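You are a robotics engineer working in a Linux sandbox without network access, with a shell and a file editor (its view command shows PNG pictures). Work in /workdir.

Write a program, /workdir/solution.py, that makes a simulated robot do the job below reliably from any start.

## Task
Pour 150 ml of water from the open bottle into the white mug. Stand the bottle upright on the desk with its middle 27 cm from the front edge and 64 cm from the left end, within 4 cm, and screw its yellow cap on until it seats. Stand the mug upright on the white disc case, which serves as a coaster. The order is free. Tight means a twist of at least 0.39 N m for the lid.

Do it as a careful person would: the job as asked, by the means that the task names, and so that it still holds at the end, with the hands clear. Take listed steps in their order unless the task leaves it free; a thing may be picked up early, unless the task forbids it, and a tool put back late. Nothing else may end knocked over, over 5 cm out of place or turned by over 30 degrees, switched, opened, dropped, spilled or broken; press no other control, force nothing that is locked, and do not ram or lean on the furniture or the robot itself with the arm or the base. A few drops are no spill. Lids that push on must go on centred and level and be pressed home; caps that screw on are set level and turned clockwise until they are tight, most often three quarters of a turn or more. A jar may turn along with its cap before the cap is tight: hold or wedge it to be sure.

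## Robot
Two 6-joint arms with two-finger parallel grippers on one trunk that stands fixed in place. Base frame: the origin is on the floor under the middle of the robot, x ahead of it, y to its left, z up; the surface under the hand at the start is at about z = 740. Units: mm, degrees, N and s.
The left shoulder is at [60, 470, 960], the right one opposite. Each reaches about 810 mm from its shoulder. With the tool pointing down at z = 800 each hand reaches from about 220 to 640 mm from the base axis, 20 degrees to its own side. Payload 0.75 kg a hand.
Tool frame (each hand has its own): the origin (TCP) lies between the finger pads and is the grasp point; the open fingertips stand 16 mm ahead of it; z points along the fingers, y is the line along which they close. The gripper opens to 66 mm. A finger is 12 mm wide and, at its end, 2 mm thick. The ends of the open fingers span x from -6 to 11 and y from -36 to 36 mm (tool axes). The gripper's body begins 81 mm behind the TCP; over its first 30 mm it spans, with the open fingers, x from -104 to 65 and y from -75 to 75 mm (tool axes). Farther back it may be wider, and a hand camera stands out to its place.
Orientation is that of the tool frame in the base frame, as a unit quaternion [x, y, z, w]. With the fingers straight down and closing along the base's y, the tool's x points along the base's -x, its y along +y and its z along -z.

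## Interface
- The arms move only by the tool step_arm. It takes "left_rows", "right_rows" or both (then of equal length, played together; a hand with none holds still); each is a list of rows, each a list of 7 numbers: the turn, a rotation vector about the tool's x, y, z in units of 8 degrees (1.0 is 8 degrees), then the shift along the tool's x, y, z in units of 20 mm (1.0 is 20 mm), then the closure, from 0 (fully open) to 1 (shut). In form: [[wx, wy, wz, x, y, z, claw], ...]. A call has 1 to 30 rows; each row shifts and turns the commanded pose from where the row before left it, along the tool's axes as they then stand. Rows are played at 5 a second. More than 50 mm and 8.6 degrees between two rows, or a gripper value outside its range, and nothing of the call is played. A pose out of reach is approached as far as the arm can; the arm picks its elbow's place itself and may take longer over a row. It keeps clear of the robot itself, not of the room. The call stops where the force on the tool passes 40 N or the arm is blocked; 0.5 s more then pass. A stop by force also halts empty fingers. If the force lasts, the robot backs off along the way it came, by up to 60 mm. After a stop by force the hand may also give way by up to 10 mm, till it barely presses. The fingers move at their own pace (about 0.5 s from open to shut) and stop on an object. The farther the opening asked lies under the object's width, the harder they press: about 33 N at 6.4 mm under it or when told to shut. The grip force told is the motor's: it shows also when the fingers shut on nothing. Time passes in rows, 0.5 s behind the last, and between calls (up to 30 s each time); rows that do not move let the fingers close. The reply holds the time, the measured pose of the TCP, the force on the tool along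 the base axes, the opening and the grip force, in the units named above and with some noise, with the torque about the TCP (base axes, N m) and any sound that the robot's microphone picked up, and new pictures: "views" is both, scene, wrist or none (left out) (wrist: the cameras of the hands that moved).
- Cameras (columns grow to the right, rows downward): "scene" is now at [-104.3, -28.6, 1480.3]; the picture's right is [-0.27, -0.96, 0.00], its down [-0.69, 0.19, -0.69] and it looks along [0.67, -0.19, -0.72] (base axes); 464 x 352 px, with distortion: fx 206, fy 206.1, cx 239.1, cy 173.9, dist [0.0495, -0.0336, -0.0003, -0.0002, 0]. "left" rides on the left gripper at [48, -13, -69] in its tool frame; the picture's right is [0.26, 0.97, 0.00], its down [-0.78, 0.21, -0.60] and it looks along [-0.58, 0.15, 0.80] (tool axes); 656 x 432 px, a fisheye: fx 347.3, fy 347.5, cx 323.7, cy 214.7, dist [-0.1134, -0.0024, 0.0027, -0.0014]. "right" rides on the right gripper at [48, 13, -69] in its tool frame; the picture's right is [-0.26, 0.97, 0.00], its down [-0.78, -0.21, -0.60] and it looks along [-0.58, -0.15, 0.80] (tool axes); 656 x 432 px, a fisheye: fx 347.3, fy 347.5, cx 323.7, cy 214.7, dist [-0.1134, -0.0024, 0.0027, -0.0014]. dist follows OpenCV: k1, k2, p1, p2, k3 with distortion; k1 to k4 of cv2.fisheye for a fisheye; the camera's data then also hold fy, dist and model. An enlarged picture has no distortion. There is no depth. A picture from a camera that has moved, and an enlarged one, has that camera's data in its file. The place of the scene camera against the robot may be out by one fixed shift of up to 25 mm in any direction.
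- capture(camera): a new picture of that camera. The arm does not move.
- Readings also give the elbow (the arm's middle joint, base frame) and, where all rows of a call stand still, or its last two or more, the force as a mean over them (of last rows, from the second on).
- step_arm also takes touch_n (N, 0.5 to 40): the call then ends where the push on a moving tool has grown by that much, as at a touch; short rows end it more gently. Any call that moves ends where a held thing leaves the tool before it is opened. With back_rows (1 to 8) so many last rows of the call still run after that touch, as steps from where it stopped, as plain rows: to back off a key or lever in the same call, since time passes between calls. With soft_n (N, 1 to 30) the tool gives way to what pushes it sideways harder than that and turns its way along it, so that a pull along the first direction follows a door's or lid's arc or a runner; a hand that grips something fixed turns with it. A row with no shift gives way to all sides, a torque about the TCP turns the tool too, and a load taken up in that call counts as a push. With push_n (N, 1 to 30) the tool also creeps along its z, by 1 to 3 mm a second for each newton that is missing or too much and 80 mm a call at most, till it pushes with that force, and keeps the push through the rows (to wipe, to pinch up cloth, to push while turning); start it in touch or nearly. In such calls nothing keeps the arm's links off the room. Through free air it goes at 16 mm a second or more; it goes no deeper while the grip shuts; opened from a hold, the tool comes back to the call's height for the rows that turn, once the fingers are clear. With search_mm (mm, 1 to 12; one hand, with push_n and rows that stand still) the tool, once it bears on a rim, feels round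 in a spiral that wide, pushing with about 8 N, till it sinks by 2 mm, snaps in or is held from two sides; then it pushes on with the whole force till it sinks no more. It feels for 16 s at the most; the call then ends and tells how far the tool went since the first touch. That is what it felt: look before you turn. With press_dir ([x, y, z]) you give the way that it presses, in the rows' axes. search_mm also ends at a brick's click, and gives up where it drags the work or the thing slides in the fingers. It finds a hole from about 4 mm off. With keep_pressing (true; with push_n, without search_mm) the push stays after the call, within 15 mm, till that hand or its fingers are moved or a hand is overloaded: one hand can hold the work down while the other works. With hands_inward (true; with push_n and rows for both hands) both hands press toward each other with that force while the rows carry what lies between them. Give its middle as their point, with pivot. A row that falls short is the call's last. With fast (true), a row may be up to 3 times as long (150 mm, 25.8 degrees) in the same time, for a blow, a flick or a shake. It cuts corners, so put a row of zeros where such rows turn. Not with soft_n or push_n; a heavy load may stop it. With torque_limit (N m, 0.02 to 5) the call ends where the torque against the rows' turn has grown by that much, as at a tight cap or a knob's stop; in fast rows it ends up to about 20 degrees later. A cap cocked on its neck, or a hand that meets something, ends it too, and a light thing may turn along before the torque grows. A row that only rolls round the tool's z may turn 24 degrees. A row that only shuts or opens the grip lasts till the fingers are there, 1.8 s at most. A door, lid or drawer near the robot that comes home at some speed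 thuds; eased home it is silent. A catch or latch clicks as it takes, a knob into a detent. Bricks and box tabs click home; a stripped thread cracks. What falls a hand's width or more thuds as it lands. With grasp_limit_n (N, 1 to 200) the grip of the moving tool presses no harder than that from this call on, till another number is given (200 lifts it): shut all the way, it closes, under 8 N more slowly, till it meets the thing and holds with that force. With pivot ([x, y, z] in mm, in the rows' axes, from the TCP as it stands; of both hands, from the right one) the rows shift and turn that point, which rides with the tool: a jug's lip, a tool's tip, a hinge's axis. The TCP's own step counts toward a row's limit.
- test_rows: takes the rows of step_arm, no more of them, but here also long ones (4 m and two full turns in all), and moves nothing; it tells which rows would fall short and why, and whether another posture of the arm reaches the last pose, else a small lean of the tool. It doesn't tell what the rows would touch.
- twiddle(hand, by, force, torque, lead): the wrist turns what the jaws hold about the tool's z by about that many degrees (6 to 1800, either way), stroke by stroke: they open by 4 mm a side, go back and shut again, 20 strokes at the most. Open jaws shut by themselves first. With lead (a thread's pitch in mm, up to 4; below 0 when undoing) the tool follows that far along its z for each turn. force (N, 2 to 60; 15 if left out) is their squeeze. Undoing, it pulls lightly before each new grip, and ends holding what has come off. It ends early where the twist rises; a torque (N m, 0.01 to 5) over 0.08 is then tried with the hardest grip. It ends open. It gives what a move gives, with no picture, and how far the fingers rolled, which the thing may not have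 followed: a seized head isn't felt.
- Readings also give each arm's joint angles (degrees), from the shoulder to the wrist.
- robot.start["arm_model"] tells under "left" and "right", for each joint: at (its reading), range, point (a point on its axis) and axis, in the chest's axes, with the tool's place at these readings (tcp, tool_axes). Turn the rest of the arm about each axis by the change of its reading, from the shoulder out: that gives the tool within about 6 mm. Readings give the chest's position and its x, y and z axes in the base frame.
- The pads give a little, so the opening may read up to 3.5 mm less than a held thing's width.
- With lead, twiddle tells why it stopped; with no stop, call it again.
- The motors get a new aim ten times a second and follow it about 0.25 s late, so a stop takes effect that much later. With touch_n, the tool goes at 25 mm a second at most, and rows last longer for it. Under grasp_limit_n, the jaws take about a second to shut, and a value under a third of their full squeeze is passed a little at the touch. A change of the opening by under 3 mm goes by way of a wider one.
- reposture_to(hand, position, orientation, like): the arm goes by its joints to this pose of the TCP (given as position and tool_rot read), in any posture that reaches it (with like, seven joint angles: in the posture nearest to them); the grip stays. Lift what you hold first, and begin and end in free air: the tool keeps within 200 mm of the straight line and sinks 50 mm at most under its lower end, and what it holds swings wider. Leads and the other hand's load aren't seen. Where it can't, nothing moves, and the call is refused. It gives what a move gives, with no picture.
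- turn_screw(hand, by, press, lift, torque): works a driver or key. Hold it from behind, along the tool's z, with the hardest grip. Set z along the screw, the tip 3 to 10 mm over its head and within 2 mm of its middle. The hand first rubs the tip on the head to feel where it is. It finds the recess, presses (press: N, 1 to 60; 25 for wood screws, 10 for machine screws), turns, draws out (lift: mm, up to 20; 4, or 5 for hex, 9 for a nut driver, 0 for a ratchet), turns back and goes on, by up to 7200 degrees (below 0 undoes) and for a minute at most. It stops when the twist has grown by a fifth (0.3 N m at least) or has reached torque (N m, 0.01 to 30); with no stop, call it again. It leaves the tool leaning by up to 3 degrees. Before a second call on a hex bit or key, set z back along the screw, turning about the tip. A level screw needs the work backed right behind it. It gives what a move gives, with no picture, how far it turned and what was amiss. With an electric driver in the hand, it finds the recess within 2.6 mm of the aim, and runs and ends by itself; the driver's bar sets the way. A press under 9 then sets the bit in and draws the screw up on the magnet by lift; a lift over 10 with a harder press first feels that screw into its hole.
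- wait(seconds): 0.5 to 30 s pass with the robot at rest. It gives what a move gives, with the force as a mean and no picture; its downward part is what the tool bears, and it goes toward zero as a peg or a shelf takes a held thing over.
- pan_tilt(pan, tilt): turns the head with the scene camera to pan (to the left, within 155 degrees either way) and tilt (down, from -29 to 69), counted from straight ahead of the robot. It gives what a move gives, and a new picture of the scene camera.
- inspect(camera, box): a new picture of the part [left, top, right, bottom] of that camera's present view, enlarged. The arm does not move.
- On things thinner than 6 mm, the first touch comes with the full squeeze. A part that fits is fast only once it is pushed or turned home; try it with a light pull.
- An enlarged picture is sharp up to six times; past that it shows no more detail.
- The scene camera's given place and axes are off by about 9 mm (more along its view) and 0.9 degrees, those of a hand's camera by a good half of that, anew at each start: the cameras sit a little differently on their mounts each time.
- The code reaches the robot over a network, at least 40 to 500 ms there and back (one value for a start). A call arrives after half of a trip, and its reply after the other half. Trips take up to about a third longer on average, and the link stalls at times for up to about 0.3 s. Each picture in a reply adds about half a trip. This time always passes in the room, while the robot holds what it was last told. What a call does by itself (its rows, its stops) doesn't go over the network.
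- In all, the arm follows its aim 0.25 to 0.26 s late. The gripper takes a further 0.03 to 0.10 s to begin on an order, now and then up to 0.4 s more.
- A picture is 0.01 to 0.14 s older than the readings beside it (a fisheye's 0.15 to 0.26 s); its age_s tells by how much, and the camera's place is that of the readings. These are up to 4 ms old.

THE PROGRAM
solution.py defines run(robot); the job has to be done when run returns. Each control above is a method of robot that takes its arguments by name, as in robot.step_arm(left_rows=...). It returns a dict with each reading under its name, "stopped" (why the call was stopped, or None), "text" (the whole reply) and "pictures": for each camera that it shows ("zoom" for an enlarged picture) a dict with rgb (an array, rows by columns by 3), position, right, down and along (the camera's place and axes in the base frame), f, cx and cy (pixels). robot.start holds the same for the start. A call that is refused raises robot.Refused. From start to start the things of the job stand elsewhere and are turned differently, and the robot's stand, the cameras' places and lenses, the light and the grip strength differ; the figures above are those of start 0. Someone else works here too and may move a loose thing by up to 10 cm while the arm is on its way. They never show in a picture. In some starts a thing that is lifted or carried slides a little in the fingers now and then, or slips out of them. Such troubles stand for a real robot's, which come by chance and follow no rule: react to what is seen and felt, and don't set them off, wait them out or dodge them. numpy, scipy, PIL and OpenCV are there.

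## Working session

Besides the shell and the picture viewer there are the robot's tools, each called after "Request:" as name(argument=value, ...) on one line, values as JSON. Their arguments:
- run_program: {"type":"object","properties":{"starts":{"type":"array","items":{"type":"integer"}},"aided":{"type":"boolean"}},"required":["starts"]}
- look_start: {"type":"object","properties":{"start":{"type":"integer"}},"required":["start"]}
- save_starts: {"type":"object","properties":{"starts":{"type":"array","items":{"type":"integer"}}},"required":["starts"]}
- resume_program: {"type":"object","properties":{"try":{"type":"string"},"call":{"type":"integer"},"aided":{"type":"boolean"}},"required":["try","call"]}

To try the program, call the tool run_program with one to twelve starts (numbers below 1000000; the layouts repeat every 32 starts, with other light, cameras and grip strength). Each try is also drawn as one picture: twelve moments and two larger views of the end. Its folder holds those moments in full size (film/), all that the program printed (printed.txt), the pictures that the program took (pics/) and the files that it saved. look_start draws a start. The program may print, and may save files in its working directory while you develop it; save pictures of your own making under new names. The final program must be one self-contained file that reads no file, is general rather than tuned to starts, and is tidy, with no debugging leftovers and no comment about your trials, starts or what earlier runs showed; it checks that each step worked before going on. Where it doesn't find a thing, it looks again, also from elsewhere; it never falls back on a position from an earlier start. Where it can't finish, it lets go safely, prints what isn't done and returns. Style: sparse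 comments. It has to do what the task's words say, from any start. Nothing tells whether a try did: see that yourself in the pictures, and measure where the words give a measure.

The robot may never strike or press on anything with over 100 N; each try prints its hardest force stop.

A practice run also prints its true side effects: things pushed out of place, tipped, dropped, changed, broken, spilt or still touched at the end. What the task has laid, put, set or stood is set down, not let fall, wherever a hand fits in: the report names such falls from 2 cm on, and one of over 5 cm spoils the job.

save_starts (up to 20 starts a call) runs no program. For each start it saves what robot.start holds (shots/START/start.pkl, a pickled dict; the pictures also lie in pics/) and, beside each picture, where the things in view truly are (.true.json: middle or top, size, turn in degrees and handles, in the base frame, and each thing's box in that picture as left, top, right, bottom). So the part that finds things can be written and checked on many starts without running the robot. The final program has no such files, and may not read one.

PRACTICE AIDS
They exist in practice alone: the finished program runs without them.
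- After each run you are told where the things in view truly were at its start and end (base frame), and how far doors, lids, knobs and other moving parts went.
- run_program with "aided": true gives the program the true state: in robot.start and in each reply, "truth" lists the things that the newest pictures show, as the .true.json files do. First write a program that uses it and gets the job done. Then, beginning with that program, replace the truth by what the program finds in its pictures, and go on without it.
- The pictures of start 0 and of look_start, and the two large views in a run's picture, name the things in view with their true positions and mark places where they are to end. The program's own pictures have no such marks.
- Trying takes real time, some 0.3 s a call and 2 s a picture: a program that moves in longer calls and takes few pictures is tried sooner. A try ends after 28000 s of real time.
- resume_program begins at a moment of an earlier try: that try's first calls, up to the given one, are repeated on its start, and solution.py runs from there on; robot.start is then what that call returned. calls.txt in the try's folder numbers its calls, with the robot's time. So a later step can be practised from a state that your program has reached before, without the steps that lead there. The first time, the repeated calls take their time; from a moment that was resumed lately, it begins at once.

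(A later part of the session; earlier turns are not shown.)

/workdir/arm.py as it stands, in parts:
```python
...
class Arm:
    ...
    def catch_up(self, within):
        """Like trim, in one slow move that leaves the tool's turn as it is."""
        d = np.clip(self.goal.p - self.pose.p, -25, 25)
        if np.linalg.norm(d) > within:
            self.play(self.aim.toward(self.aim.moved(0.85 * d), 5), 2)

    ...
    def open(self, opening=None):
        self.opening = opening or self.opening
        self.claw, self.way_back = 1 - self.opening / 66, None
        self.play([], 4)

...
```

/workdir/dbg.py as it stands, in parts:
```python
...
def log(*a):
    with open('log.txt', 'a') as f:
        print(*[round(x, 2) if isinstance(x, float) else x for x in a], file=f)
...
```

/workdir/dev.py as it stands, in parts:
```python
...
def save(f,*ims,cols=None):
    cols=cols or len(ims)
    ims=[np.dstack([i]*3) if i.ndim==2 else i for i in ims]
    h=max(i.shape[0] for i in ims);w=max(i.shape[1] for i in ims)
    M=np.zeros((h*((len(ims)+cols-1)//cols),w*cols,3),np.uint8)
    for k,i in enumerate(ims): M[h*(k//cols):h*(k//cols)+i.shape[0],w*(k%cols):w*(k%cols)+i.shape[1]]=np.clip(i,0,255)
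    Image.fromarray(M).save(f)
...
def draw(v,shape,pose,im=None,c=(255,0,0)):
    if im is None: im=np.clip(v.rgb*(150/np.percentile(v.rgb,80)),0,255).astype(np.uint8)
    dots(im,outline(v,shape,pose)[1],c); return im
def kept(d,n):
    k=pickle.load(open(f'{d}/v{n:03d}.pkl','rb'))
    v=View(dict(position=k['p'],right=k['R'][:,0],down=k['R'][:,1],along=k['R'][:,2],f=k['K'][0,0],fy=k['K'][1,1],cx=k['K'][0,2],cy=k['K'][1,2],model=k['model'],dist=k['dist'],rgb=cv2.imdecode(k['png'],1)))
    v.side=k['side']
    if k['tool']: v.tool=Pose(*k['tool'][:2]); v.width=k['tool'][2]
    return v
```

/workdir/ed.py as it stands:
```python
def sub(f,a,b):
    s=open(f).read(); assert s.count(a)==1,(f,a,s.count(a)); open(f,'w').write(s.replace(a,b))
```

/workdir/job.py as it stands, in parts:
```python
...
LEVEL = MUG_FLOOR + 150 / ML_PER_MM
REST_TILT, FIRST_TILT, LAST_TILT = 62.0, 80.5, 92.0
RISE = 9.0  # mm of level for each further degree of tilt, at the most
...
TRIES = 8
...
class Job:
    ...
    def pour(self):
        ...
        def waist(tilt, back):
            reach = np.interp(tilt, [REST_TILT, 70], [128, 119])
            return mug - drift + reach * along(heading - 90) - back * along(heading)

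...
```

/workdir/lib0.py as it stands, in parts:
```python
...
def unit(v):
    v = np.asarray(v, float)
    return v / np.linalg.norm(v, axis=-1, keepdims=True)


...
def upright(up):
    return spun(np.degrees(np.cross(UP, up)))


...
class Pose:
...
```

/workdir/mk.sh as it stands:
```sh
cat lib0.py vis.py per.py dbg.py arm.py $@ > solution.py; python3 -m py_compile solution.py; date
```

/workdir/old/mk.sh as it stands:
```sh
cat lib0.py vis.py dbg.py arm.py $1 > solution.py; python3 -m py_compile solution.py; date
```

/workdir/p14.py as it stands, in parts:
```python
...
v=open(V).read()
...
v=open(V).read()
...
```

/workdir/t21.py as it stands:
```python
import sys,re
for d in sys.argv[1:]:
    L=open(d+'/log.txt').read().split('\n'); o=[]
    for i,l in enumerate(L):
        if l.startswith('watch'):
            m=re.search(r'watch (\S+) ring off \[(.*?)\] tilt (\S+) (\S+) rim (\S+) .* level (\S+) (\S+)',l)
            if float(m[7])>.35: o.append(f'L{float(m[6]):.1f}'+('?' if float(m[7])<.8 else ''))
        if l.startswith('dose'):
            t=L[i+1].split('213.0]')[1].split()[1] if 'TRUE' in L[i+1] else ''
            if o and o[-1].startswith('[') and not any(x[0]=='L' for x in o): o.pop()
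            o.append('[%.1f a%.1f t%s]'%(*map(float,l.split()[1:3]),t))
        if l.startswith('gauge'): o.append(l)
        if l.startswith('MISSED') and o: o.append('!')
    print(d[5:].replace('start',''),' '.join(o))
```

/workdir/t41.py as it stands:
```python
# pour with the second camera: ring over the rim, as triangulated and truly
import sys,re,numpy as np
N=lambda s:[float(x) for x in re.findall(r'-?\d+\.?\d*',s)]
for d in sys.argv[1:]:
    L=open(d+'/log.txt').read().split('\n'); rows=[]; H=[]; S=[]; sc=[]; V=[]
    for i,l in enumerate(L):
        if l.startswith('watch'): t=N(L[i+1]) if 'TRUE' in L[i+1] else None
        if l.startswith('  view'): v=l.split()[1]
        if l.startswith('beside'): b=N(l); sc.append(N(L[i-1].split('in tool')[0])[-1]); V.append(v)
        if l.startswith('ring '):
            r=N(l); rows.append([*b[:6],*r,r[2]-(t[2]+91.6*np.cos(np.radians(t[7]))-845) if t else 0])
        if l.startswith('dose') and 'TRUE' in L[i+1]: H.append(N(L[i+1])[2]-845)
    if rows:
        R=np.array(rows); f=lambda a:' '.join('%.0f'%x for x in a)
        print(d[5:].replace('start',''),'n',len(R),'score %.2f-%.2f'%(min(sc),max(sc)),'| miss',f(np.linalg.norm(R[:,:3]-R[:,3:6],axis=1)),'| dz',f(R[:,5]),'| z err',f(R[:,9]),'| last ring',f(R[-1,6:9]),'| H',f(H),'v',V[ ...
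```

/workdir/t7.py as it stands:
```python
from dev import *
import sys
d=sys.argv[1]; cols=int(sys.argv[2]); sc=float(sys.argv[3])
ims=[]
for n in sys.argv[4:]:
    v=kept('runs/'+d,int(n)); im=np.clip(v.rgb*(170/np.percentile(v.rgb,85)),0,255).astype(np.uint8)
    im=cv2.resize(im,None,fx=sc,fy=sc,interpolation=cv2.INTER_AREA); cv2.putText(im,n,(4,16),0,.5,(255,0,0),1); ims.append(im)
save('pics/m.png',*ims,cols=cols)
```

View /workdir/pics/m.png

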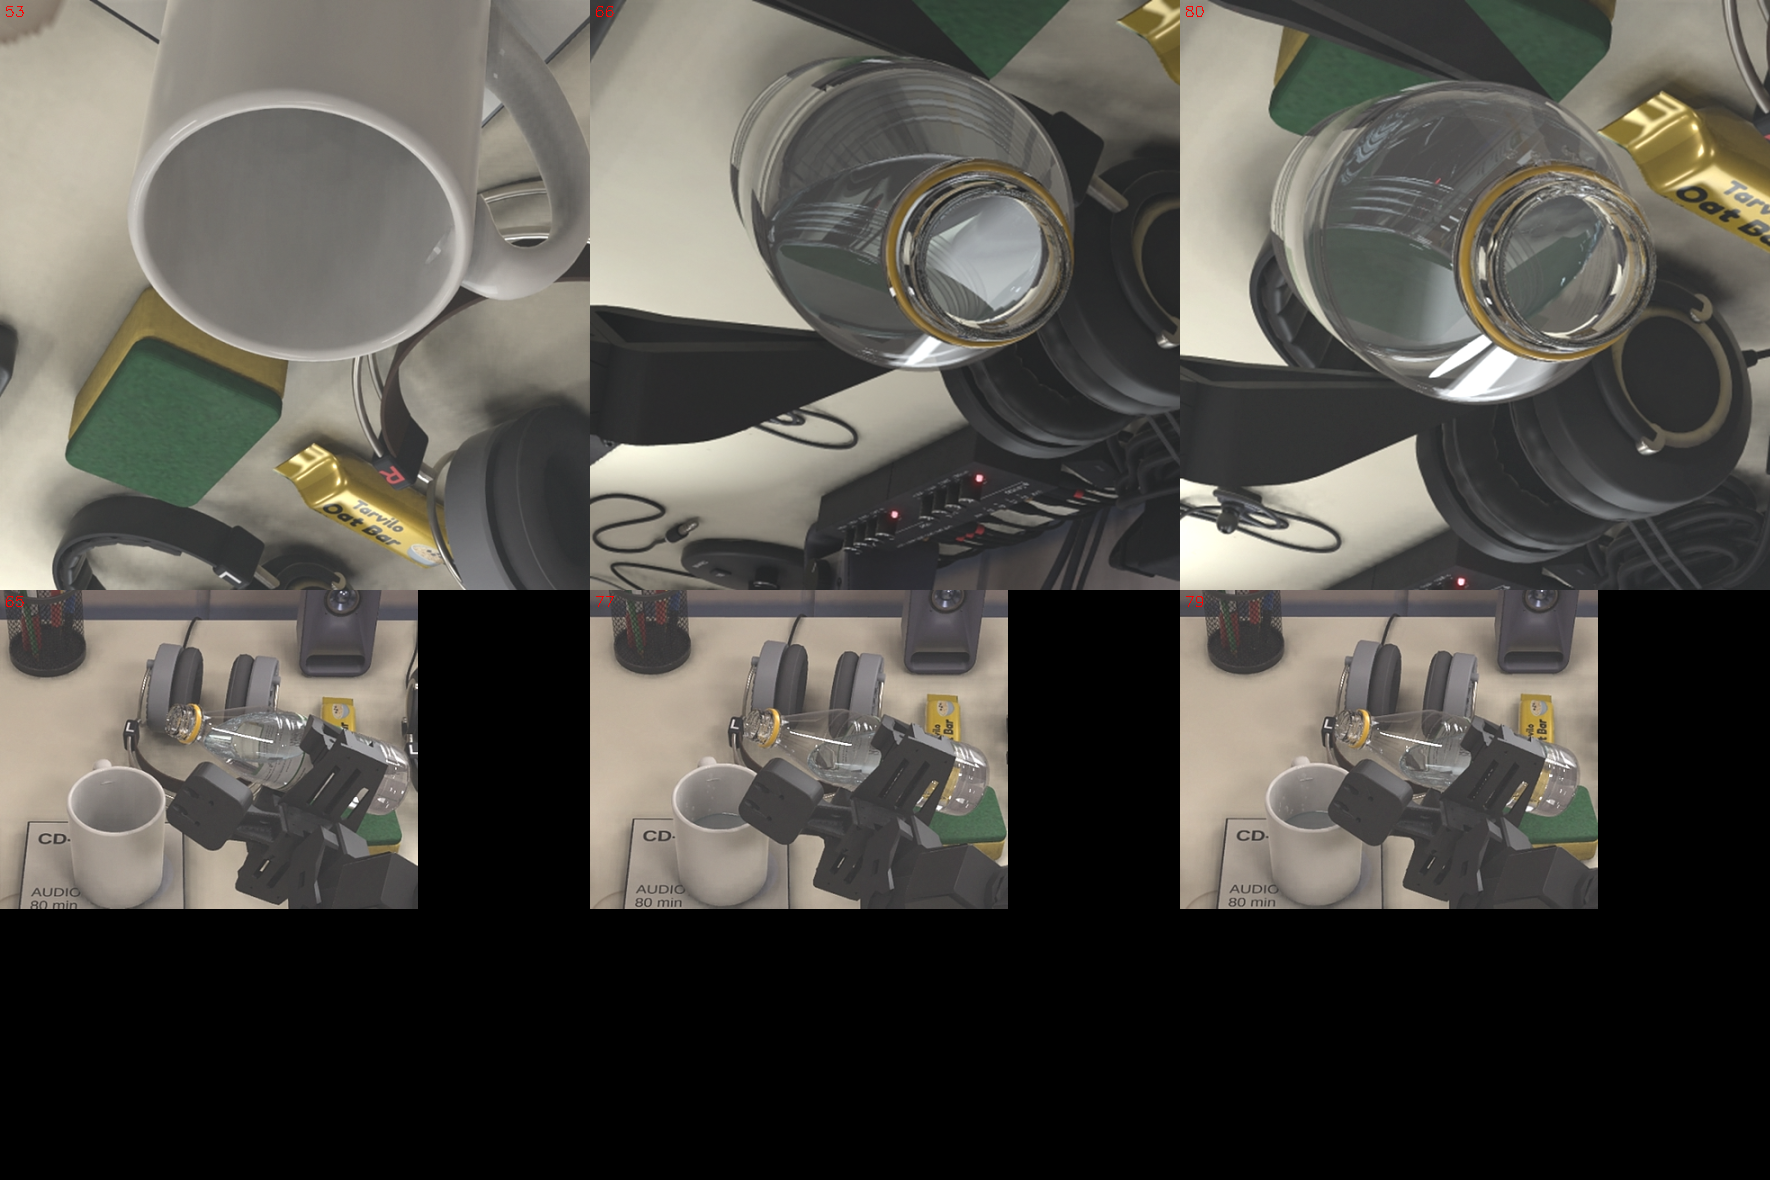

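```bash
cd /workdir && python3 - <<'E'
from ed import sub
sub('job.py','LAST_TILT = 62.0, 80.5','LAST_TILT = 59.0, 80.5')
sub('job.py','[128, 119]','[136, 119]')
E
sh mk.sh job.py
```

```text
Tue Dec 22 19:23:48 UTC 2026
```

Request:
run_program(starts=[112,113,114,115,116,117,118,119,120,121,122,123], aided=true)

```text
start 112: the program ran to its end; ended at 594 s after 401 calls; force stops 0; side effects: none; picture: runs/037_start112/film.png
truly, at the start (base frame, mm): water bottle middle [464.0, -158.0, 846.0], turned 46.0 degrees; mug middle [384.0, 104.0, 787.0], turned -17.0 degrees; left desk end top [465.0, -105.0, 740.0], turned -90.0 degrees; sealed white disc case middle [540.0, 0.0, 745.0], turned -90.0 degrees; lid middle [310.0, -200.0, 746.0], turned -90.0 degrees
truly, at the end (base frame, mm): water bottle middle [393.0, -137.0, 846.0], turned 61.0 degrees; mug middle [564.0, -10.0, 798.0], turned -28.0 degrees; left desk end top [465.0, -105.0, 740.0], turned -90.0 degrees; sealed white disc case middle [541.0, 0.0, 745.0], turned -90.0 degrees; microfibre cloth middle [601.0, 329.0, 743.0], its own corners [[424.0, 487.0, 743.0], [445.0, 164.0, 744.0], [767.0, 178.0, 743.0], [747.0, 500.0, 745.0]], 100% lying open; keyboard middle [465.0, -450.0, 753.0], turned -88.0 degrees; lid middle [393.0, -137.0, 950.0], turned 34.0 degrees
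truly, parts that move: monitor turns from 0 (shut) to -8 (open) degrees: 0 at the start, 0 to 0 on the way, 0 at the end
seat_mug: the mug has slid in the fingers
Done, with about 151 ml in the mug.

start 113: the program ran to its end; ended at 572 s after 430 calls; force stops 0; side effects: none; picture: runs/037_start113/film.png
truly, at the start (base frame, mm): water bottle middle [411.0, -39.0, 846.0], turned 111.0 degrees; mug middle [401.0, 102.0, 787.0], turned -2.0 degrees; left desk end top [465.0, -105.0, 740.0], turned -90.0 degrees; sealed white disc case middle [540.0, 0.0, 745.0], turned -90.0 degrees; lid middle [310.0, -200.0, 746.0], turned -90.0 degrees; sponge middle [588.0, -210.0, 756.0]
truly, at the end (base frame, mm): water bottle middle [396.0, -120.0, 846.0], turned 96.0 degrees; mug middle [565.0, -2.0, 798.0], turned -38.0 degrees; left desk end top [465.0, -105.0, 740.0], turned -90.0 degrees; sealed white disc case middle [539.0, 1.0, 745.0], turned -90.0 degrees; microfibre cloth middle [601.0, 329.0, 743.0], its own corners [[424.0, 487.0, 743.0], [445.0, 164.0, 744.0], [767.0, 178.0, 743.0], [747.0, 500.0, 745.0]], 100% lying open; keyboard middle [465.0, -450.0, 753.0], turned -88.0 degrees; lid middle [396.0, -120.0, 950.0], turned 44.0 degrees
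truly, parts that move: monitor turns from 0 (shut) to -8 (open) degrees: 0 at the start, 0 to 0 on the way, 0 at the end
seat_mug: the left hand's camera lost sight of the mug
Done, with about 147 ml in the mug.

start 114: the program ran to its end; ended at 672 s after 432 calls; force stops 0; side effects: none; picture: runs/037_start114/film.png
truly, at the start (base frame, mm): water bottle middle [430.0, -170.0, 846.0], turned -60.0 degrees; mug middle [393.0, 30.0, 787.0], turned 176.0 degrees; left desk end top [465.0, -105.0, 740.0], turned -90.0 degrees; sealed white disc case middle [540.0, 0.0, 745.0], turned -90.0 degrees; lid middle [310.0, -200.0, 746.0], turned -90.0 degrees
truly, at the end (base frame, mm): water bottle middle [396.0, -111.0, 846.0], turned -25.0 degrees; mug middle [536.0, 8.0, 798.0], turned 158.0 degrees; left desk end top [465.0, -105.0, 740.0], turned -90.0 degrees; sealed white disc case middle [542.0, -1.0, 745.0], turned -90.0 degrees; microfibre cloth middle [601.0, 329.0, 743.0], its own corners [[424.0, 487.0, 743.0], [445.0, 164.0, 744.0], [767.0, 178.0, 743.0], [747.0, 500.0, 745.0]], 100% lying open; keyboard middle [465.0, -450.0, 753.0], turned -88.0 degrees; lid middle [396.0, -111.0, 950.0], turned 44.0 degrees
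truly, parts that move: monitor turns from 0 (shut) to -8 (open) degrees: 0 at the start, 0 to 0 on the way, 0 at the end; first amplifier level knob turns from 0 (shut) to 270 (open) degrees: 25 at the start, 25 to 25 on the way, 25 at the end
seat_mug: the left hand's camera lost sight of the mug
seat_mug: the mug has slid in the fingers
Done, with about 147 ml in the mug.

start 115: the program ran to its end; ended at 593 s after 425 calls; force stops 0; side effects: none; picture: runs/037_start115/film.png
truly, at the start (base frame, mm): water bottle middle [387.0, -59.0, 846.0], turned -74.0 degrees; mug middle [378.0, 87.0, 787.0], turned 142.0 degrees; left desk end top [465.0, -105.0, 740.0], turned -90.0 degrees; sealed white disc case middle [540.0, 0.0, 745.0], turned -90.0 degrees; lid middle [310.0, -200.0, 746.0], turned -90.0 degrees; sponge middle [588.0, -210.0, 756.0]
truly, at the end (base frame, mm): water bottle middle [386.0, -129.0, 846.0], turned -68.0 degrees; mug middle [538.0, 8.0, 798.0], turned 110.0 degrees; left desk end top [465.0, -105.0, 740.0], turned -90.0 degrees; sealed white disc case middle [542.0, -1.0, 745.0], turned -90.0 degrees; microfibre cloth middle [601.0, 329.0, 743.0], its own corners [[424.0, 487.0, 743.0], [445.0, 164.0, 744.0], [767.0, 178.0, 743.0], [747.0, 500.0, 745.0]], 100% lying open; keyboard middle [465.0, -450.0, 753.0], turned -88.0 degrees; lid middle [386.0, -129.0, 950.0], turned 42.0 degrees
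truly, parts that move: monitor turns from 0 (shut) to -8 (open) degrees: 0 at the start, 0 to 0 on the way, 0 at the end; first amplifier level knob turns from 0 (shut) to 270 (open) degrees: 25 at the start, 25 to 25 on the way, 25 at the end
Done, with about 146 ml in the mug.

start 116: the program ran to its end; ended at 517 s after 353 calls; force stops 0; side effects: none; picture: runs/037_start116/film.png
truly, at the start (base frame, mm): water bottle middle [453.0, -99.0, 846.0], turned -79.0 degrees; mug middle [386.0, 131.0, 787.0], turned 151.0 degrees; left desk end top [465.0, -55.0, 740.0], turned -90.0 degrees; sealed white disc case middle [540.0, 50.0, 745.0], turned -90.0 degrees; lid middle [310.0, -150.0, 746.0], turned -90.0 degrees; sponge middle [588.0, -160.0, 756.0]; keyboard middle [465.0, -400.0, 753.0], turned -88.0 degrees
truly, at the end (base frame, mm): water bottle middle [398.0, -81.0, 846.0], turned -13.0 degrees; mug middle [528.0, 56.0, 798.0], turned 152.0 degrees; left desk end top [465.0, -55.0, 740.0], turned -90.0 degrees; sealed white disc case middle [542.0, 49.0, 745.0], turned -90.0 degrees; microfibre cloth middle [601.0, 379.0, 743.0], its own corners [[424.0, 537.0, 743.0], [445.0, 214.0, 744.0], [767.0, 228.0, 743.0], [747.0, 550.0, 745.0]], 100% lying open; keyboard middle [465.0, -400.0, 753.0], turned -88.0 degrees; lid middle [398.0, -81.0, 950.0], turned 61.0 degrees
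truly, parts that move: monitor turns from 0 (shut) to -8 (open) degrees: 0 at the start, 0 to 0 on the way, 0 at the end; first amplifier level knob turns from 0 (shut) to 270 (open) degrees: 25 at the start, 25 to 25 on the way, 25 at the end; second amplifier level knob turns from 0 (shut) to 270 (open) degrees: 50 at the start, 50 to 50 on the way, 50 at the end
Done, with about 150 ml in the mug.

start 117: the program ran to its end; ended at 625 s after 415 calls; force stops 0; side effects: none; picture: runs/037_start117/film.png
truly, at the start (base frame, mm): water bottle middle [387.0, -80.0, 846.0], turned -120.0 degrees; mug middle [368.0, 20.0, 787.0], turned 179.0 degrees; left desk end top [465.0, -155.0, 740.0], turned -90.0 degrees; sealed white disc case middle [540.0, -50.0, 745.0], turned -90.0 degrees; lid middle [310.0, -250.0, 746.0], turned -90.0 degrees; sponge middle [588.0, -260.0, 756.0]; keyboard middle [465.0, -500.0, 753.0], turned -88.0 degrees
truly, at the end (base frame, mm): water bottle middle [395.0, -174.0, 846.0], turned -113.0 degrees; mug middle [529.0, -54.0, 798.0], turned -163.0 degrees; left desk end top [465.0, -155.0, 740.0], turned -90.0 degrees; sealed white disc case middle [542.0, -48.0, 745.0], turned -90.0 degrees; lid middle [395.0, -174.0, 950.0], turned 46.0 degrees; microfibre cloth middle [601.0, 279.0, 743.0], its own corners [[424.0, 437.0, 743.0], [445.0, 114.0, 744.0], [767.0, 128.0, 743.0], [747.0, 450.0, 745.0]], 100% lying open; keyboard middle [465.0, -500.0, 753.0], turned -88.0 degrees; sponge middle [588.0, -260.0, 756.0]; black headphones middle [684.0, -400.0, 783.0], turned -90.0 degrees
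truly, parts that move: monitor turns from 0 (shut) to -8 (open) degrees: 0 at the start, 0 to 0 on the way, 0 at the end
Done, with about 152 ml in the mug.

start 118: the program ran to its end; ended at 596 s after 394 calls; force stops 0; side effects: none; picture: runs/037_start118/film.png
truly, at the start (base frame, mm): water bottle middle [447.0, -133.0, 846.0], turned 79.0 degrees; mug middle [403.0, 20.0, 787.0], turned 116.0 degrees; left desk end top [465.0, -105.0, 740.0], turned -90.0 degrees; sealed white disc case middle [540.0, 0.0, 745.0], turned -90.0 degrees; lid middle [310.0, -200.0, 746.0], turned -90.0 degrees
truly, at the end (base frame, mm): water bottle middle [384.0, -129.0, 846.0], turned 93.0 degrees; mug middle [538.0, -7.0, 798.0], turned 162.0 degrees; left desk end top [465.0, -105.0, 740.0], turned -90.0 degrees; sealed white disc case middle [541.0, -2.0, 745.0], turned -90.0 degrees; microfibre cloth middle [601.0, 329.0, 743.0], its own corners [[424.0, 487.0, 743.0], [445.0, 164.0, 744.0], [767.0, 178.0, 743.0], [747.0, 500.0, 745.0]], 100% lying open; keyboard middle [465.0, -450.0, 753.0], turned -88.0 degrees; lid middle [384.0, -129.0, 950.0], turned 32.0 degrees
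truly, parts that move: monitor turns from 0 (shut) to -8 (open) degrees: 0 at the start, 0 to 0 on the way, 0 at the end
seat_mug: the left hand's camera lost sight of the mug
Done, with about 147 ml in the mug.

start 119: the program ran to its end; ended at 706 s after 419 calls; force stops 0; side effects: none; picture: runs/037_start119/film.png
truly, at the start (base frame, mm): water bottle middle [490.0, -133.0, 846.0], turned 83.0 degrees; mug middle [389.0, 89.0, 787.0], turned -159.0 degrees; left desk end top [465.0, -105.0, 740.0], turned -90.0 degrees; sealed white disc case middle [540.0, 0.0, 745.0], turned -90.0 degrees; lid middle [310.0, -200.0, 746.0], turned -90.0 degrees
truly, at the end (base frame, mm): water bottle middle [385.0, -119.0, 846.0], turned 75.0 degrees; mug middle [550.0, -11.0, 798.0], turned -64.0 degrees; left desk end top [465.0, -105.0, 740.0], turned -90.0 degrees; sealed white disc case middle [538.0, 1.0, 745.0], turned -90.0 degrees; microfibre cloth middle [601.0, 329.0, 743.0], its own corners [[424.0, 487.0, 743.0], [445.0, 164.0, 744.0], [767.0, 178.0, 743.0], [747.0, 500.0, 745.0]], 100% lying open; keyboard middle [465.0, -450.0, 753.0], turned -88.0 degrees; lid middle [385.0, -119.0, 950.0], turned 45.0 degrees
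truly, parts that move: monitor turns from 0 (shut) to -8 (open) degrees: 0 at the start, 0 to 0 on the way, 0 at the end
pour: the bottle has slid in the fingers
Done, with about 149 ml in the mug.

start 120: the program ran to its end; ended at 788 s after 485 calls; force stops 0; side effects: none; picture: runs/037_start120/film.png
truly, at the start (base frame, mm): water bottle middle [415.0, -47.0, 846.0], turned 134.0 degrees; mug middle [425.0, 87.0, 787.0], turned -90.0 degrees; left desk end top [465.0, -105.0, 740.0], turned -90.0 degrees; sealed white disc case middle [540.0, 0.0, 745.0], turned -90.0 degrees; lid middle [310.0, -200.0, 746.0], turned -90.0 degrees; sponge middle [588.0, -210.0, 756.0]
truly, at the end (base frame, mm): water bottle middle [398.0, -128.0, 846.0], turned 127.0 degrees; mug middle [556.0, -4.0, 798.0], turned -27.0 degrees; left desk end top [465.0, -105.0, 740.0], turned -90.0 degrees; sealed white disc case middle [541.0, -3.0, 745.0], turned -90.0 degrees; microfibre cloth middle [601.0, 329.0, 743.0], its own corners [[424.0, 487.0, 743.0], [445.0, 164.0, 744.0], [767.0, 178.0, 743.0], [747.0, 500.0, 745.0]], 100% lying open; keyboard middle [465.0, -450.0, 753.0], turned -88.0 degrees; lid middle [398.0, -128.0, 950.0], turned 20.0 degrees
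truly, parts that move: monitor turns from 0 (shut) to -8 (open) degrees: 0 at the start, 0 to 0 on the way, 0 at the end; first amplifier level knob turns from 0 (shut) to 270 (open) degrees: 25 at the start, 25 to 25 on the way, 25 at the end
seat_mug: the left hand's camera lost sight of the mug
Done, with about 154 ml in the mug.

start 121: the program ran to its end; ended at 435 s after 339 calls; force stops 0; side effects: none; picture: runs/037_start121/film.png
truly, at the start (base frame, mm): water bottle middle [458.0, -183.0, 846.0], turned 52.0 degrees; mug middle [394.0, 13.0, 787.0], turned -31.0 degrees; left desk end top [465.0, -155.0, 740.0], turned -90.0 degrees; sealed white disc case middle [540.0, -50.0, 745.0], turned -90.0 degrees; lid middle [310.0, -250.0, 746.0], turned -90.0 degrees
truly, at the end (base frame, mm): water bottle middle [382.0, -174.0, 846.0], turned 53.0 degrees; mug middle [539.0, -73.0, 798.0], turned -81.0 degrees; left desk end top [465.0, -155.0, 740.0], turned -90.0 degrees; sealed white disc case middle [541.0, -49.0, 745.0], turned -90.0 degrees; microfibre cloth middle [601.0, 279.0, 743.0], its own corners [[424.0, 437.0, 743.0], [445.0, 114.0, 744.0], [767.0, 128.0, 743.0], [747.0, 450.0, 745.0]], 100% lying open; lid middle [382.0, -174.0, 950.0], turned 36.0 degrees; keyboard middle [465.0, -500.0, 753.0], turned -88.0 degrees; sponge middle [588.0, -260.0, 756.0]; black headphones middle [684.0, -400.0, 783.0], turned -90.0 degrees
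Done, with about 144 ml in the mug.

start 122: the program ran to its end; ended at 623 s after 365 calls; force stops 0; side effects: none; picture: runs/037_start122/film.png
truly, at the start (base frame, mm): water bottle middle [451.0, -182.0, 846.0], turned 133.0 degrees; mug middle [396.0, 5.0, 787.0], turned 6.0 degrees; left desk end top [465.0, -155.0, 740.0], turned -90.0 degrees; sealed white disc case middle [540.0, -50.0, 745.0], turned -90.0 degrees; lid middle [310.0, -250.0, 746.0], turned -90.0 degrees
truly, at the end (base frame, mm): water bottle middle [396.0, -166.0, 846.0], turned 167.0 degrees; mug middle [559.0, -41.0, 798.0], turned 28.0 degrees; left desk end top [465.0, -155.0, 740.0], turned -90.0 degrees; sealed white disc case middle [538.0, -53.0, 745.0], turned -90.0 degrees; lid middle [396.0, -166.0, 950.0], turned 48.0 degrees; keyboard middle [465.0, -500.0, 753.0], turned -88.0 degrees; microfibre cloth middle [601.0, 279.0, 743.0], its own corners [[424.0, 437.0, 743.0], [445.0, 114.0, 744.0], [767.0, 128.0, 743.0], [747.0, 450.0, 745.0]], 100% lying open; sponge middle [588.0, -260.0, 756.0]; black headphones middle [684.0, -400.0, 783.0], turned -90.0 degrees
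truly, parts that move: monitor turns from 0 (shut) to -8 (open) degrees: 0 at the start, 0 to 0 on the way, 0 at the end
Done, with about 147 ml in the mug.

start 123: the program ran to its end; ended at 551 s after 411 calls; force stops 0; side effects: none; picture: runs/037_start123/film.png
truly, at the start (base frame, mm): water bottle middle [461.0, -87.0, 846.0], turned -56.0 degrees; mug middle [475.0, 37.0, 787.0], turned -90.0 degrees; left desk end top [515.0, -155.0, 740.0], turned -90.0 degrees; sealed white disc case middle [590.0, -50.0, 745.0], turned -90.0 degrees; lid middle [360.0, -250.0, 746.0], turned -90.0 degrees; sponge middle [638.0, -260.0, 756.0]
truly, at the end (base frame, mm): water bottle middle [451.0, -182.0, 846.0], turned -64.0 degrees; mug middle [593.0, -65.0, 798.0], turned -133.0 degrees; left desk end top [515.0, -155.0, 740.0], turned -90.0 degrees; sealed white disc case middle [592.0, -48.0, 745.0], turned -90.0 degrees; lid middle [451.0, -182.0, 950.0], turned 23.0 degrees; microfibre cloth middle [651.0, 279.0, 743.0], its own corners [[474.0, 437.0, 743.0], [495.0, 114.0, 744.0], [817.0, 128.0, 743.0], [797.0, 450.0, 745.0]], 100% lying open; keyboard middle [515.0, -500.0, 753.0], turned -88.0 degrees
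Done, with about 142 ml in the mug.
```

```bash
cd /workdir; for r in 037_start113 037_start114 037_start118 037_start120 036_start100; do echo $r; python3 lg.py $r 'lost sight of the mug' 40 b 26 | grep -v "cands\|TRUE bottle\|TRUE lid\|disc case" | awk '/MISSED/{f=1} {print} f&&/TRUE mug/{exit}' | tail -7 | cut -c1-110; done; python3 t41.py runs/037* | cut -c1-200; python3 t21.py runs/037*
```

```text
037_start113
 spot mug [370 109 752] 0.49 v42
 spot mug [410 138 739] 0.18 v43
 spot mug [316 98.4 742] 0.2 v44
pinch ('left', (16), (4), (-28), (-58), (-1), (30))
 see mug [382 107 731] [0.5 -1.6] 0.09 in tool [28.1 22.4 38.7] v46
MISSED the left hand's camera lost sight of the mug
 TRUE mug [313, 100, 787] -3 0 [740, 835] 
037_start114
 spot mug [425 42.6 743] 0.64 v22
 see mug [409 45.6 733] [-0.4 -3.2] 0.52 in tool [-63 -14.9 121] v23
 spot mug [425 42.7 742] 0.64 v24
pinch ('left', (11), (3), (-41), (-43), (-1), (30))
 see mug [408 57.1 724] [1.1 -5.6] 0.19 in tool [31.1 36.9 39.6] v26
MISSED the left hand's camera lost sight of the mug
 TRUE mug [313, -10, 787] 178 0 [740, 835] 
037_start118
 spot mug [431 13.5 736] 0.65 v22
 see mug [406 2.1 747] [1.9 0.7] 0.48 in tool [-69.1 -23.2 109] v23
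 spot mug [432 13.6 735] 0.64 v24
pinch ('left', (11), (3), (-54), (-30), (1), (30))
 see mug [390 -4.5 746] [3.1 0.8] 0.2 in tool [28.1 -44.3 31.9] v26
MISSED the left hand's camera lost sight of the mug
 TRUE mug [410, 73, 787] 115 0 [740, 835] 
037_start120
 spot mug [422 80.1 747] 0.86 v38
 see mug [435 108 734] [-4.1 -2.1] 0.68 in tool [-31.8 0.5 125] v39
 spot mug [422 80.3 746] 0.85 v40
pinch ('left', (15), (6), (-104), (-44), (1), (37))
 see mug [425 115 747] [-5.6 -6.1] 0.19 in tool [17.2 -43.1 18.4] v42
MISSED the left hand's camera lost sight of the mug
 TRUE mug [356, 20, 787] -91 0 [740, 835] 
036_start100
 spot mug [404 80.7 719] 0.87 v38
 see mug [390 68.6 743] [-1.5 1.3] 0.56 in tool [-70.5 -14.8 122] v39
 spot mug [406 80.8 717] 0.85 v40
pinch ('left', (16), (5), (-81), (-60), (-1), (37))
 see mug [372 87.9 749] [3.6 2.6] 0.21 in tool [48.2 23.8 9.3] v42
MISSED the left hand's camera lost sight of the mug
 TRUE mug [390, -4, 787] -106 0 [740, 835] 
037_112 n 7 score 0.59-0.70 | miss 5 7 11 10 10 10 10 | dz -10 -10 -10 -10 -10 -10 -10 | z err -3 -3 -2 -2 -2 -3 -2 | last ring 18 -49 72 | H 47 47 47 47 49 v 65 77
037_113 n 7 score 0.60-0.78 | miss 2 2 4 4 5 2 3 | dz 2 2 3 3 3 3 3 | z err 1 1 1 1 2 0 -0 | last ring 21 -47 73 | H 42 42 44 46 46 v 81 93
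037_114 n 7 score 0.58-0.72 | miss 7 8 9 7 8 8 7 | dz -1 0 0 0 -0 0 -0 | z err 1 2 3 2 1 3 2 | last ring 18 -49 66 | H 34 33 34 35 35 35 v 76 88
037_115 n 9 score 0.57-0.70 | miss 4 2 11 8 8 4 7 7 8 | dz -7 -8 -7 -8 -8 -7 -8 -8 -8 | z err -0 -1 -0 -1 -1 -1 -0 -1 -1 | last ring 20 -46 71 | H 37 38 37 37 36 37 38 v 66 82
037_116 n 6 score 0.60-0.72 | miss 5 2 2 4 6 5 | dz -1 -1 -0 -0 -0 -0 | z err 0 -1 1 1 -1 0 | last ring 22 -45 64 | H 38 38 38 39 39 v 50 60
037_117 n 8 score 0.53-0.60 | miss 1 2 2 2 4 2 2 2 | dz -5 -5 -5 -5 -5 -5 -5 -5 | z err -1 -1 -1 -1 -1 -1 -0 -1 | last ring 16 -55 80 | H 46 47 48 49 50 51 v 76 90
037_118 n 8 score 0.41-0.66 | miss 7 7 10 11 13 11 9 8 | dz 0 1 1 0 1 1 1 1 | z err -3 -2 -2 -3 -3 -3 -3 -2 | last ring 16 -44 69 | H 42 44 39 40 44 43 v 61 75
037_119 n 10 score 0.54-0.69 | miss 2 4 5 2 2 4 1 3 3 3 | dz 0 1 -1 -3 -3 -2 -2 -2 -2 -2 | z err -1 -1 -1 -1 -1 -1 -1 -0 -0 -0 | last ring 15 -40 70 | H 41 40 43 45 45 44 44 45 45 v 50 68
037_120 n 7 score 0.59-0.71 | miss 2 2 2 1 2 2 3 | dz -15 -16 -15 -15 -15 -15 -15 | z err -0 0 1 1 2 1 1 | last ring 22 -47 69 | H 35 37 37 38 39 v 77 89
037_121 n 5 score 0.59-0.77 | miss 4 5 16 14 9 | dz 7 8 9 8 8 | z err -4 -3 -4 -4 -4 | last ring 13 -46 66 | H 42 42 44 v 54 62
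037_122 n 8 score 0.50-0.58 | miss 3 2 3 4 2 3 3 4 | dz -5 -5 -5 -5 -5 -5 -5 -5 | z err -0 -1 -1 -0 -1 -1 -1 -1 | last ring 12 -48 71 | H 41 40 41 41 40 40 v 56 70
037_123 n 7 score 0.53-0.61 | miss 1 1 1 1 3 1 1 | dz -5 -5 -4 -4 -5 -4 -4 | z err -1 -1 -1 -0 -0 -0 -1 | last ring 17 -49 73 | H 44 43 44 46 46 v 66 78
037_112 [83.5 a80.5 t83] L32.0? [84.5 a81.5 t84] L38.8 [84.8 a82.0 t85] L42.8 gauge 43.11 0.99
037_113 [83.5 a81.6 t83] L27.6 [85.0 a83.2 t84] L37.1 [85.5 a83.6 t85] L42.1 gauge 42.11 1.0
037_114 [85.0 a85.9 t83] L30.6 [86.2 a87.2 t84] L38.9 [86.4 a87.5 t85] L41.9 gauge 42.09 0.99
037_115 [86.5 a85.4 t84] L31.9 [87.5 a86.5 t85] L39.6 [87.7 a86.5 t85] L41.5 gauge 41.64 1.0
037_116 [83.5 a83.6 t83] L27.9 [85.0 a85.4 t85] L38.6 [85.3 a85.6 t85] L42.6 gauge 42.72 1.0
037_117 [83.5 a78.7 t82] L27.0? [85.1 a80.3 t84] L35.6 [85.7 a80.5 t84] L39.9 [85.9 a81.0 t85] L43.6 gauge 43.29 1.0
037_118 [85.0 a86.8 t84] L36.1 [85.6 a87.3 t85] L40.3 [85.7 a87.5 t85] L41.9 gauge 42.06 0.99
037_119 [85.0 a84.1 t83] L31.7 [86.1 a85.3 t83] L31.6 [87.1 a86.0 t83] L34.1 [87.9 a86.9 t84] L37.9 [88.3 a87.3 t85] L40.6 [88.4 a87.6 t85] L42.5 !
037_120 [83.5 a85.5 t84] L32.7 [84.5 a86.4 t85] L39.1 [84.7 a86.8 t85] L43.8 gauge 43.7 1.0
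037_121 [80.5 a83.4 t83] L24.9? [82.3 a85.1 t84] L35.3 [83.0 a85.9 t85] L41.4 gauge 41.16 0.97
037_122 [83.5 a83.5 t83] L26.9? [85.1 a85.0 t84] L36.3 [85.7 a85.6 t85] L40.1 [85.8 a85.8 t85] L41.6 gauge 41.91 0.98
037_123 [85.0 a83.4 t84] L34.8? [85.7 a84.3 t85] L40.9 gauge 40.75 1.0
```

```bash
cd /workdir && cat > t42.py <<'E'
# scores of the hand cameras' fits, by kind and span, and the jump from the look before
import sys,re,numpy as np,collections
N=lambda s:[float(x) for x in re.findall(r'-?\d+\.?\d*',s)]
D=collections.defaultdict(list)
for d in sys.argv[1:]:
    L=open(d+'/log.txt').read().split('\n'); last={}
    for i,l in enumerate(L):
        if l.startswith('   see'):
            name=l[7:].split('[')[0].strip(); v=N(l); span=N(L[i-1])[0]; miss=L[i+1].startswith('MISSED')
            jump=np.hypot(*(np.array(v[:2])-last.get(name,v[:2])))
            D[name,span].append((v[5],jump,miss,d[5:].replace('start',''))); last[name]=v[:2]
for k in sorted(D):
    ok=sorted(x for x in D[k] if not x[2]); bad=[x for x in D[k] if x[2]]
    print(k,len(ok),'lowest',' '.join('%.2f(%s)'%(x[0],x[3]) for x in ok[:3]),'median %.2f'%ok[len(ok)//2][0],'jump max',np.sort([x[1] for x in ok])[-3:].round(),'| missed',[x[0] for x in bad])
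E
python3 t42.py runs/033_* runs/035_* runs/036_* runs/037_*
```

```text
('bottle', 0.0) 153 lowest 0.26(033_48) 0.27(033_48) 0.38(033_48) median 0.52 jump max [202. 207. 213.] | missed []
('bottle', 6.0) 176 lowest 0.24(036_108) 0.35(036_108) 0.39(037_122) median 0.57 jump max [10. 11. 14.] | missed []
('bottle', 10.0) 71 lowest 0.48(035_110) 0.50(036_108) 0.54(037_121) median 0.74 jump max [ 6.  9. 12.] | missed []
('bottle', 24.0) 185 lowest 0.34(036_108) 0.35(037_112) 0.35(037_121) median 0.46 jump max [227. 237. 250.] | missed [0.17]
('bottle', 55.0) 105 lowest 0.56(036_108) 0.56(035_110) 0.57(033_55) median 0.79 jump max [52. 61. 95.] | missed []
("bottle's neck", 4.0) 72 lowest 0.40(037_122) 0.43(037_123) 0.44(033_35) median 0.54 jump max [1. 1. 2.] | missed []
("bottle's neck", 5.0) 36 lowest 0.49(036_65) 0.52(037_122) 0.54(037_123) median 0.59 jump max [2. 2. 3.] | missed []
("bottle's neck", 20.0) 36 lowest 0.43(037_122) 0.45(033_55) 0.46(033_48) median 0.60 jump max [ 9. 11. 11.] | missed []
("bottle's neck", 24.0) 135 lowest 0.41(037_118) 0.46(037_118) 0.50(037_122) median 0.65 jump max [19. 20. 28.] | missed []
("bottle's neck", 45.0) 36 lowest 0.52(037_120) 0.53(036_106) 0.55(033_57) median 0.66 jump max [350. 373. 383.] | missed []
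('cap', 4.0) 72 lowest 0.51(037_112) 0.52(037_122) 0.52(033_36) median 0.63 jump max [162. 163. 165.] | missed []
('cap', 5.0) 72 lowest 0.67(037_112) 0.68(033_36) 0.69(035_100) median 0.78 jump max [4. 5. 6.] | missed []
('cap', 40.0) 36 lowest 0.73(037_122) 0.74(035_110) 0.78(033_44) median 0.84 jump max [0. 0. 0.] | missed []
('cap on the bottle', 5.0) 7 lowest 0.53(033_58) 0.55(033_44) 0.57(033_44) median 0.58 jump max [2. 2. 3.] | missed []
('cap on the bottle', 8.0) 1 lowest 0.53(037_120) median 0.53 jump max [0.] | missed []
('cap on the bottle', 25.0) 3 lowest 0.54(033_58) 0.63(033_44) 0.69(033_63) median 0.63 jump max [0. 0. 0.] | missed []
('mug', 6.0) 18 lowest 0.58(037_121) 0.64(037_118) 0.65(037_112) median 0.69 jump max [1. 1. 2.] | missed []
('mug', 10.0) 42 lowest 0.46(037_116) 0.46(035_110) 0.48(037_114) median 0.58 jump max [16. 17. 17.] | missed [0.13, 0.19, 0.21, 0.09, 0.19, 0.2, 0.19]
('mug', 55.0) 67 lowest 0.48(035_106) 0.48(037_118) 0.51(033_35) median 0.64 jump max [200. 201. 257.] | missed []
```

```bash
cd /workdir && python3 lg.py 036_start108 '===== pour>>see bottle' 24 b | grep -v cands | cut -c1-110;  python3 lg.py 036_start108 '===== close_bottle>>see bottle' 12 b | grep -v cands | cut -c1-110; grep -c twist runs/037_start120/log.txt; grep twist runs/037_start120/log.txt | awk '{printf "%s:%s ",$2,$3}'
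```

```text
 see bottle [396 -130 736] [-2 0.4] 0.82 in tool [-96.3 1.2 75.3]
 spot bottle [397 -139 745] 0.49 v57
 see bottle [396 -130 737] [-2.1 0.7] 0.75 in tool [-99.3 1.1 44.9] v58
 see bottle [397 -129 738] [-1.9 0.3] 0.62 in tool [-68 -0.4 -12.1] v59
 see bottle [399 -124 739] [-1.5 -0.7] 0.53 in tool [-105 -1.5 -18.8] v60
 spot bottle [398 -138 750] 0.45 v61
bias right [-2.4 15 -7.8]
 TRUE bottle [393, -128, 847] -79 1 [740, 954]
 see bottle [397 -124 760] [-1.4 -1.3] 0.51 in tool [-104 -1.4 -19.2] v62
slid 2.49 58.4
 see bottle [489 -163 763] [-3.7 1] 0.52 in tool [-96.4 -0.6 -23.1] v63
slid 8.2 58.4
 TRUE bottle [481, -165, 871] -150 3 [762, 979]
 spot mug [546 -24.4 755] 0.92 v64
watch 0.25 ring off [-1.9 -5.3 0] tilt 62.91 62.37 rim 0.75 [1.5 0.3 -1.4] level 33.34 0.11 v65
 TRUE bottle [578, -136, 883] -157 61 [798, 968]
 see bottle's neck [605 -236 853] [-12.8 50] 0.52 in tool [-77.9 17 183] v66
beside [9.6 -7.1 -7.7] [6.6 -0.7 -5.5] guess z 190
 see bottle [484 -155 737] [-1.9 1] 0.82 in tool [-99.9 1.4 75.6]
 spot bottle [483 -162 747] 0.5 v90
 see bottle [484 -155 738] [-1.8 1.1] 0.75 in tool [-102 -0.9 44.6] v91
 see bottle [484 -154 738] [-1.7 0.8] 0.63 in tool [-68.1 -1.2 -12.4] v92
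 see bottle [489 -152 739] [-2.4 0.1] 0.49 in tool [-103 -0.5 -18.7] v93
 spot bottle [490 -165 744] 0.42 v94
bias right [0.7 12.6 -7.8]
 TRUE bottle [482, -154, 847] -150 0 [740, 953]
17
25:0.09 50:0.07 75:0.1 100:0.06 125:0.09 150:0.08 175:0.07 200:0.07 210:0.1 220:0.11 230:0.11 240:0.12 250:0.33 254:0.46 258:0.5 262:0.55 266:0.7 
```

```bash
cd /workdir && grep -n -B3 -A3 "0.24 in tool\|0.35 in tool" runs/036_start108/log.txt | grep -v "#" | cut -c1-150 | head -30; python3 lg.py 037_start120 'twist 200' 14 m 0 | cut -c1-150 | grep -v TRUE
```

```text
490-  view 106 left
491-   cands 6 [23.9 20.8]
492:   see bottle [328.8 -56.6 753.6] [ 3.6 -1.1] 0.24 in tool [-77.2  -0.6  -7.1]
--
498-  view 107 left
499-   cands 6 [34.7 21.8]
500:   see bottle [330.6 -64.4 748.7] [2.4 1.9] 0.35 in tool [-91.7  -1.2 -19.3]
501-  view 108 None
502-   spot bottle [338.1 -71.7 740.7] 0.4
503-bias left [-3.3  6.6  2.3]
twist 200 0.07
R421 [339 -66.2 963] err [0.9 -1.8 -0.3] [0.1 -0.3 0.3] F [-5 -9 -10] q [56 28 69 -3 83 122] w 30.4 
twist 210 0.1
R423 [339 -66.1 963] err [1.3 -1.8 0.1] [0.1 -0.3 0.5] F [-9 -14 -13] q [56 28 69 -3 83 132] w 30.4 
twist 220 0.11
R425 [339 -66 963] err [1.5 -2 0.4] [0 -0.5 0.4] F [-9 -14 -12] q [56 28 69 -3 83 142] w 30.4 
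twist 230 0.11
```

```bash
cd /workdir && sed -n '476,512p' runs/036_start108/log.txt | grep -v "cands" | sed 's/ F \[.*//' | cut -c1-120 | tail -28; python3 t7.py 036_start108 4 0.5 103 105 106 107
```

```text
left #317 t 515.9 goal [341.1 -56.1 917.9] err [ 0.4 -0.5 -4.8] [0.5 0.3 0. ]
left #318 t 518.9 goal [339.9 -56.6 886. ] err [-1.1 -1.6 -5.1] [ 0.7  0.5 -0.1]
left #319 t 520.2 goal [339.9 -56.6 886. ] err [ 0.4 -1.5 -3.9] [0.4 0.  0.2]
left #320 t 521.6 goal [339.9 -56.6 886. ] err [-0.7 -1.  -3.7] [ 0.1  0.2 -0.1]
left #321 t 523.0 goal [339.9 -56.6 886. ] err [-0.3 -0.4 -4.4] [ 0.2  0.3 -0.2]
left #322 t 524.3 goal [339.9 -56.6 886. ] err [-0.8  1.4 -6.4] [0.4 0.5 0.1]
left #323 t 525.7 goal [339.9 -56.6 886. ] err [-1.3  1.7 -6.6] [ 0.6  0.3 -0.2]
left #324 t 527.1 goal [339.9 -56.6 886. ] err [-0.7  1.6 -6. ] [ 0.5  0.6 -0.1]
  view 106 left
   see bottle [328.8 -56.6 753.6] [ 3.6 -1.1] 0.24 in tool [-77.2  -0.6  -7.1]
left #326 t 530.5 goal [335.3 -59.  855.8] err [ 3.8  0.9 12.7] [-1.1 -0.6  0.2]
left #327 t 531.8 goal [335.3 -59.  855.8] err [ 0.7 -0.2  5.3] [-0.5 -0.5  0.2]
left #328 t 533.2 goal [335.3 -59.  855.8] err [ 0.3 -0.5  3.6] [-0.3 -0.2  0.2]
left #329 t 535.6 goal [335.3 -59.  855.8] err [ 0.  -0.6  3.3] [-0.3 -0.4  0. ]
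left #330 t 537.3 goal [335.3 -59.  855.8] err [ 0.6 -0.8  3.2] [-0.3 -0.   0.2]
  view 107 left
   see bottle [330.6 -64.4 748.7] [2.4 1.9] 0.35 in tool [-91.7  -1.2 -19.3]
  view 108 None
   spot bottle [338.1 -71.7 740.7] 0.4
bias left [-3.3  6.6  2.3]
   TRUE water bottle [326.0, -60.0, 847.0] [64.0, 64.0, 213.0] -151.0 0 [740.0, 953.0]
right #334 t 542.5 goal [ 400.1 -470.1 1099.9] err [-0.9  0.7 -6.2] [0.  0.7 0.1]
right #335 t 544.3 goal [ 400.1 -470.1 1099.9] err [-1.4  0.8 -4.4] [0.  0.8 0.1]
right #336 t 547.5 goal [ 321.2  -78.8 1025. ] err [ 0.3 -3.7 -5.3] [-0.6  0.4 -0.5]
  view 109 None
   spot bottle [337.6 -72.2 741.8] 0.43
right #338 t 549.6 goal [ 321.2  -78.8 1025. ] err [-0.2 -1.8 -5.3] [-0.6  0.4 -0.3]
  view 110 right
```

View /workdir/pics/m.png

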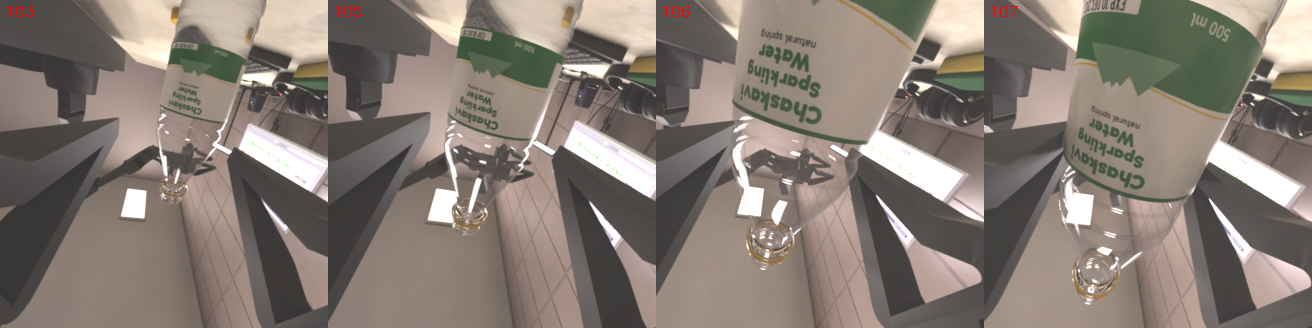

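```bash
cd /workdir && sed -n '455,476p' runs/036_start108/log.txt | grep -v "#" | cut -c1-120; cat > t43.py <<'E'
from dev import *
import sys,re
d='runs/'+sys.argv[1]; L=open(d+'/log.txt').read().split('\n'); ims=[]
N=lambda s:[float(x) for x in re.findall(r'-?\d+\.?\d*',s)]
for n in map(int,sys.argv[2:]):
    i=next(i for i,l in enumerate(L) if l.startswith('  view %d '%n)); v=N(L[i+2])
    view=kept(d,n); pose=Pose(v[:3],upright(unit([v[3]/57.3,v[4]/57.3,1])))
    im=draw(view,bottle_shape,pose); ims.append(cv2.resize(im,None,fx=.6,fy=.6,interpolation=cv2.INTER_AREA))
save('pics/m.png',*ims)
E
python3 t43.py 036_start108 105 106 107
```

```text
   TRUE water bottle [327.0, -60.0, 846.0] [64.0, 64.0, 213.0] -150.0 0 [740.0, 953.0]
  view 97 None
  view 98 None
   spot bottle [332.6 -70.3 748.8] 0.41
  view 99 None
   spot bottle [350.  -71.9 760.4] 0.19
  view 100 None
   spot bottle [637.8 -94.7 758.8] 0.19
  view 101 None
   spot bottle [333.9 -70.7 747.1] 0.44
  view 102 None
   spot mug [545.6 -24.3 755.6] 0.92
  view 103 left
   cands 55 [56.2 20.6 20.1 30.7 13.5 24.  18.1 13.9 18.9 16.5 19.2 12.9]
   see bottle [335.3 -58.3 745.1] [2. 1.] 0.56 in tool [-95.1  19.6  71.9]
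  view 104 None
   spot bottle [333.8 -70.7 747.3] 0.45
```

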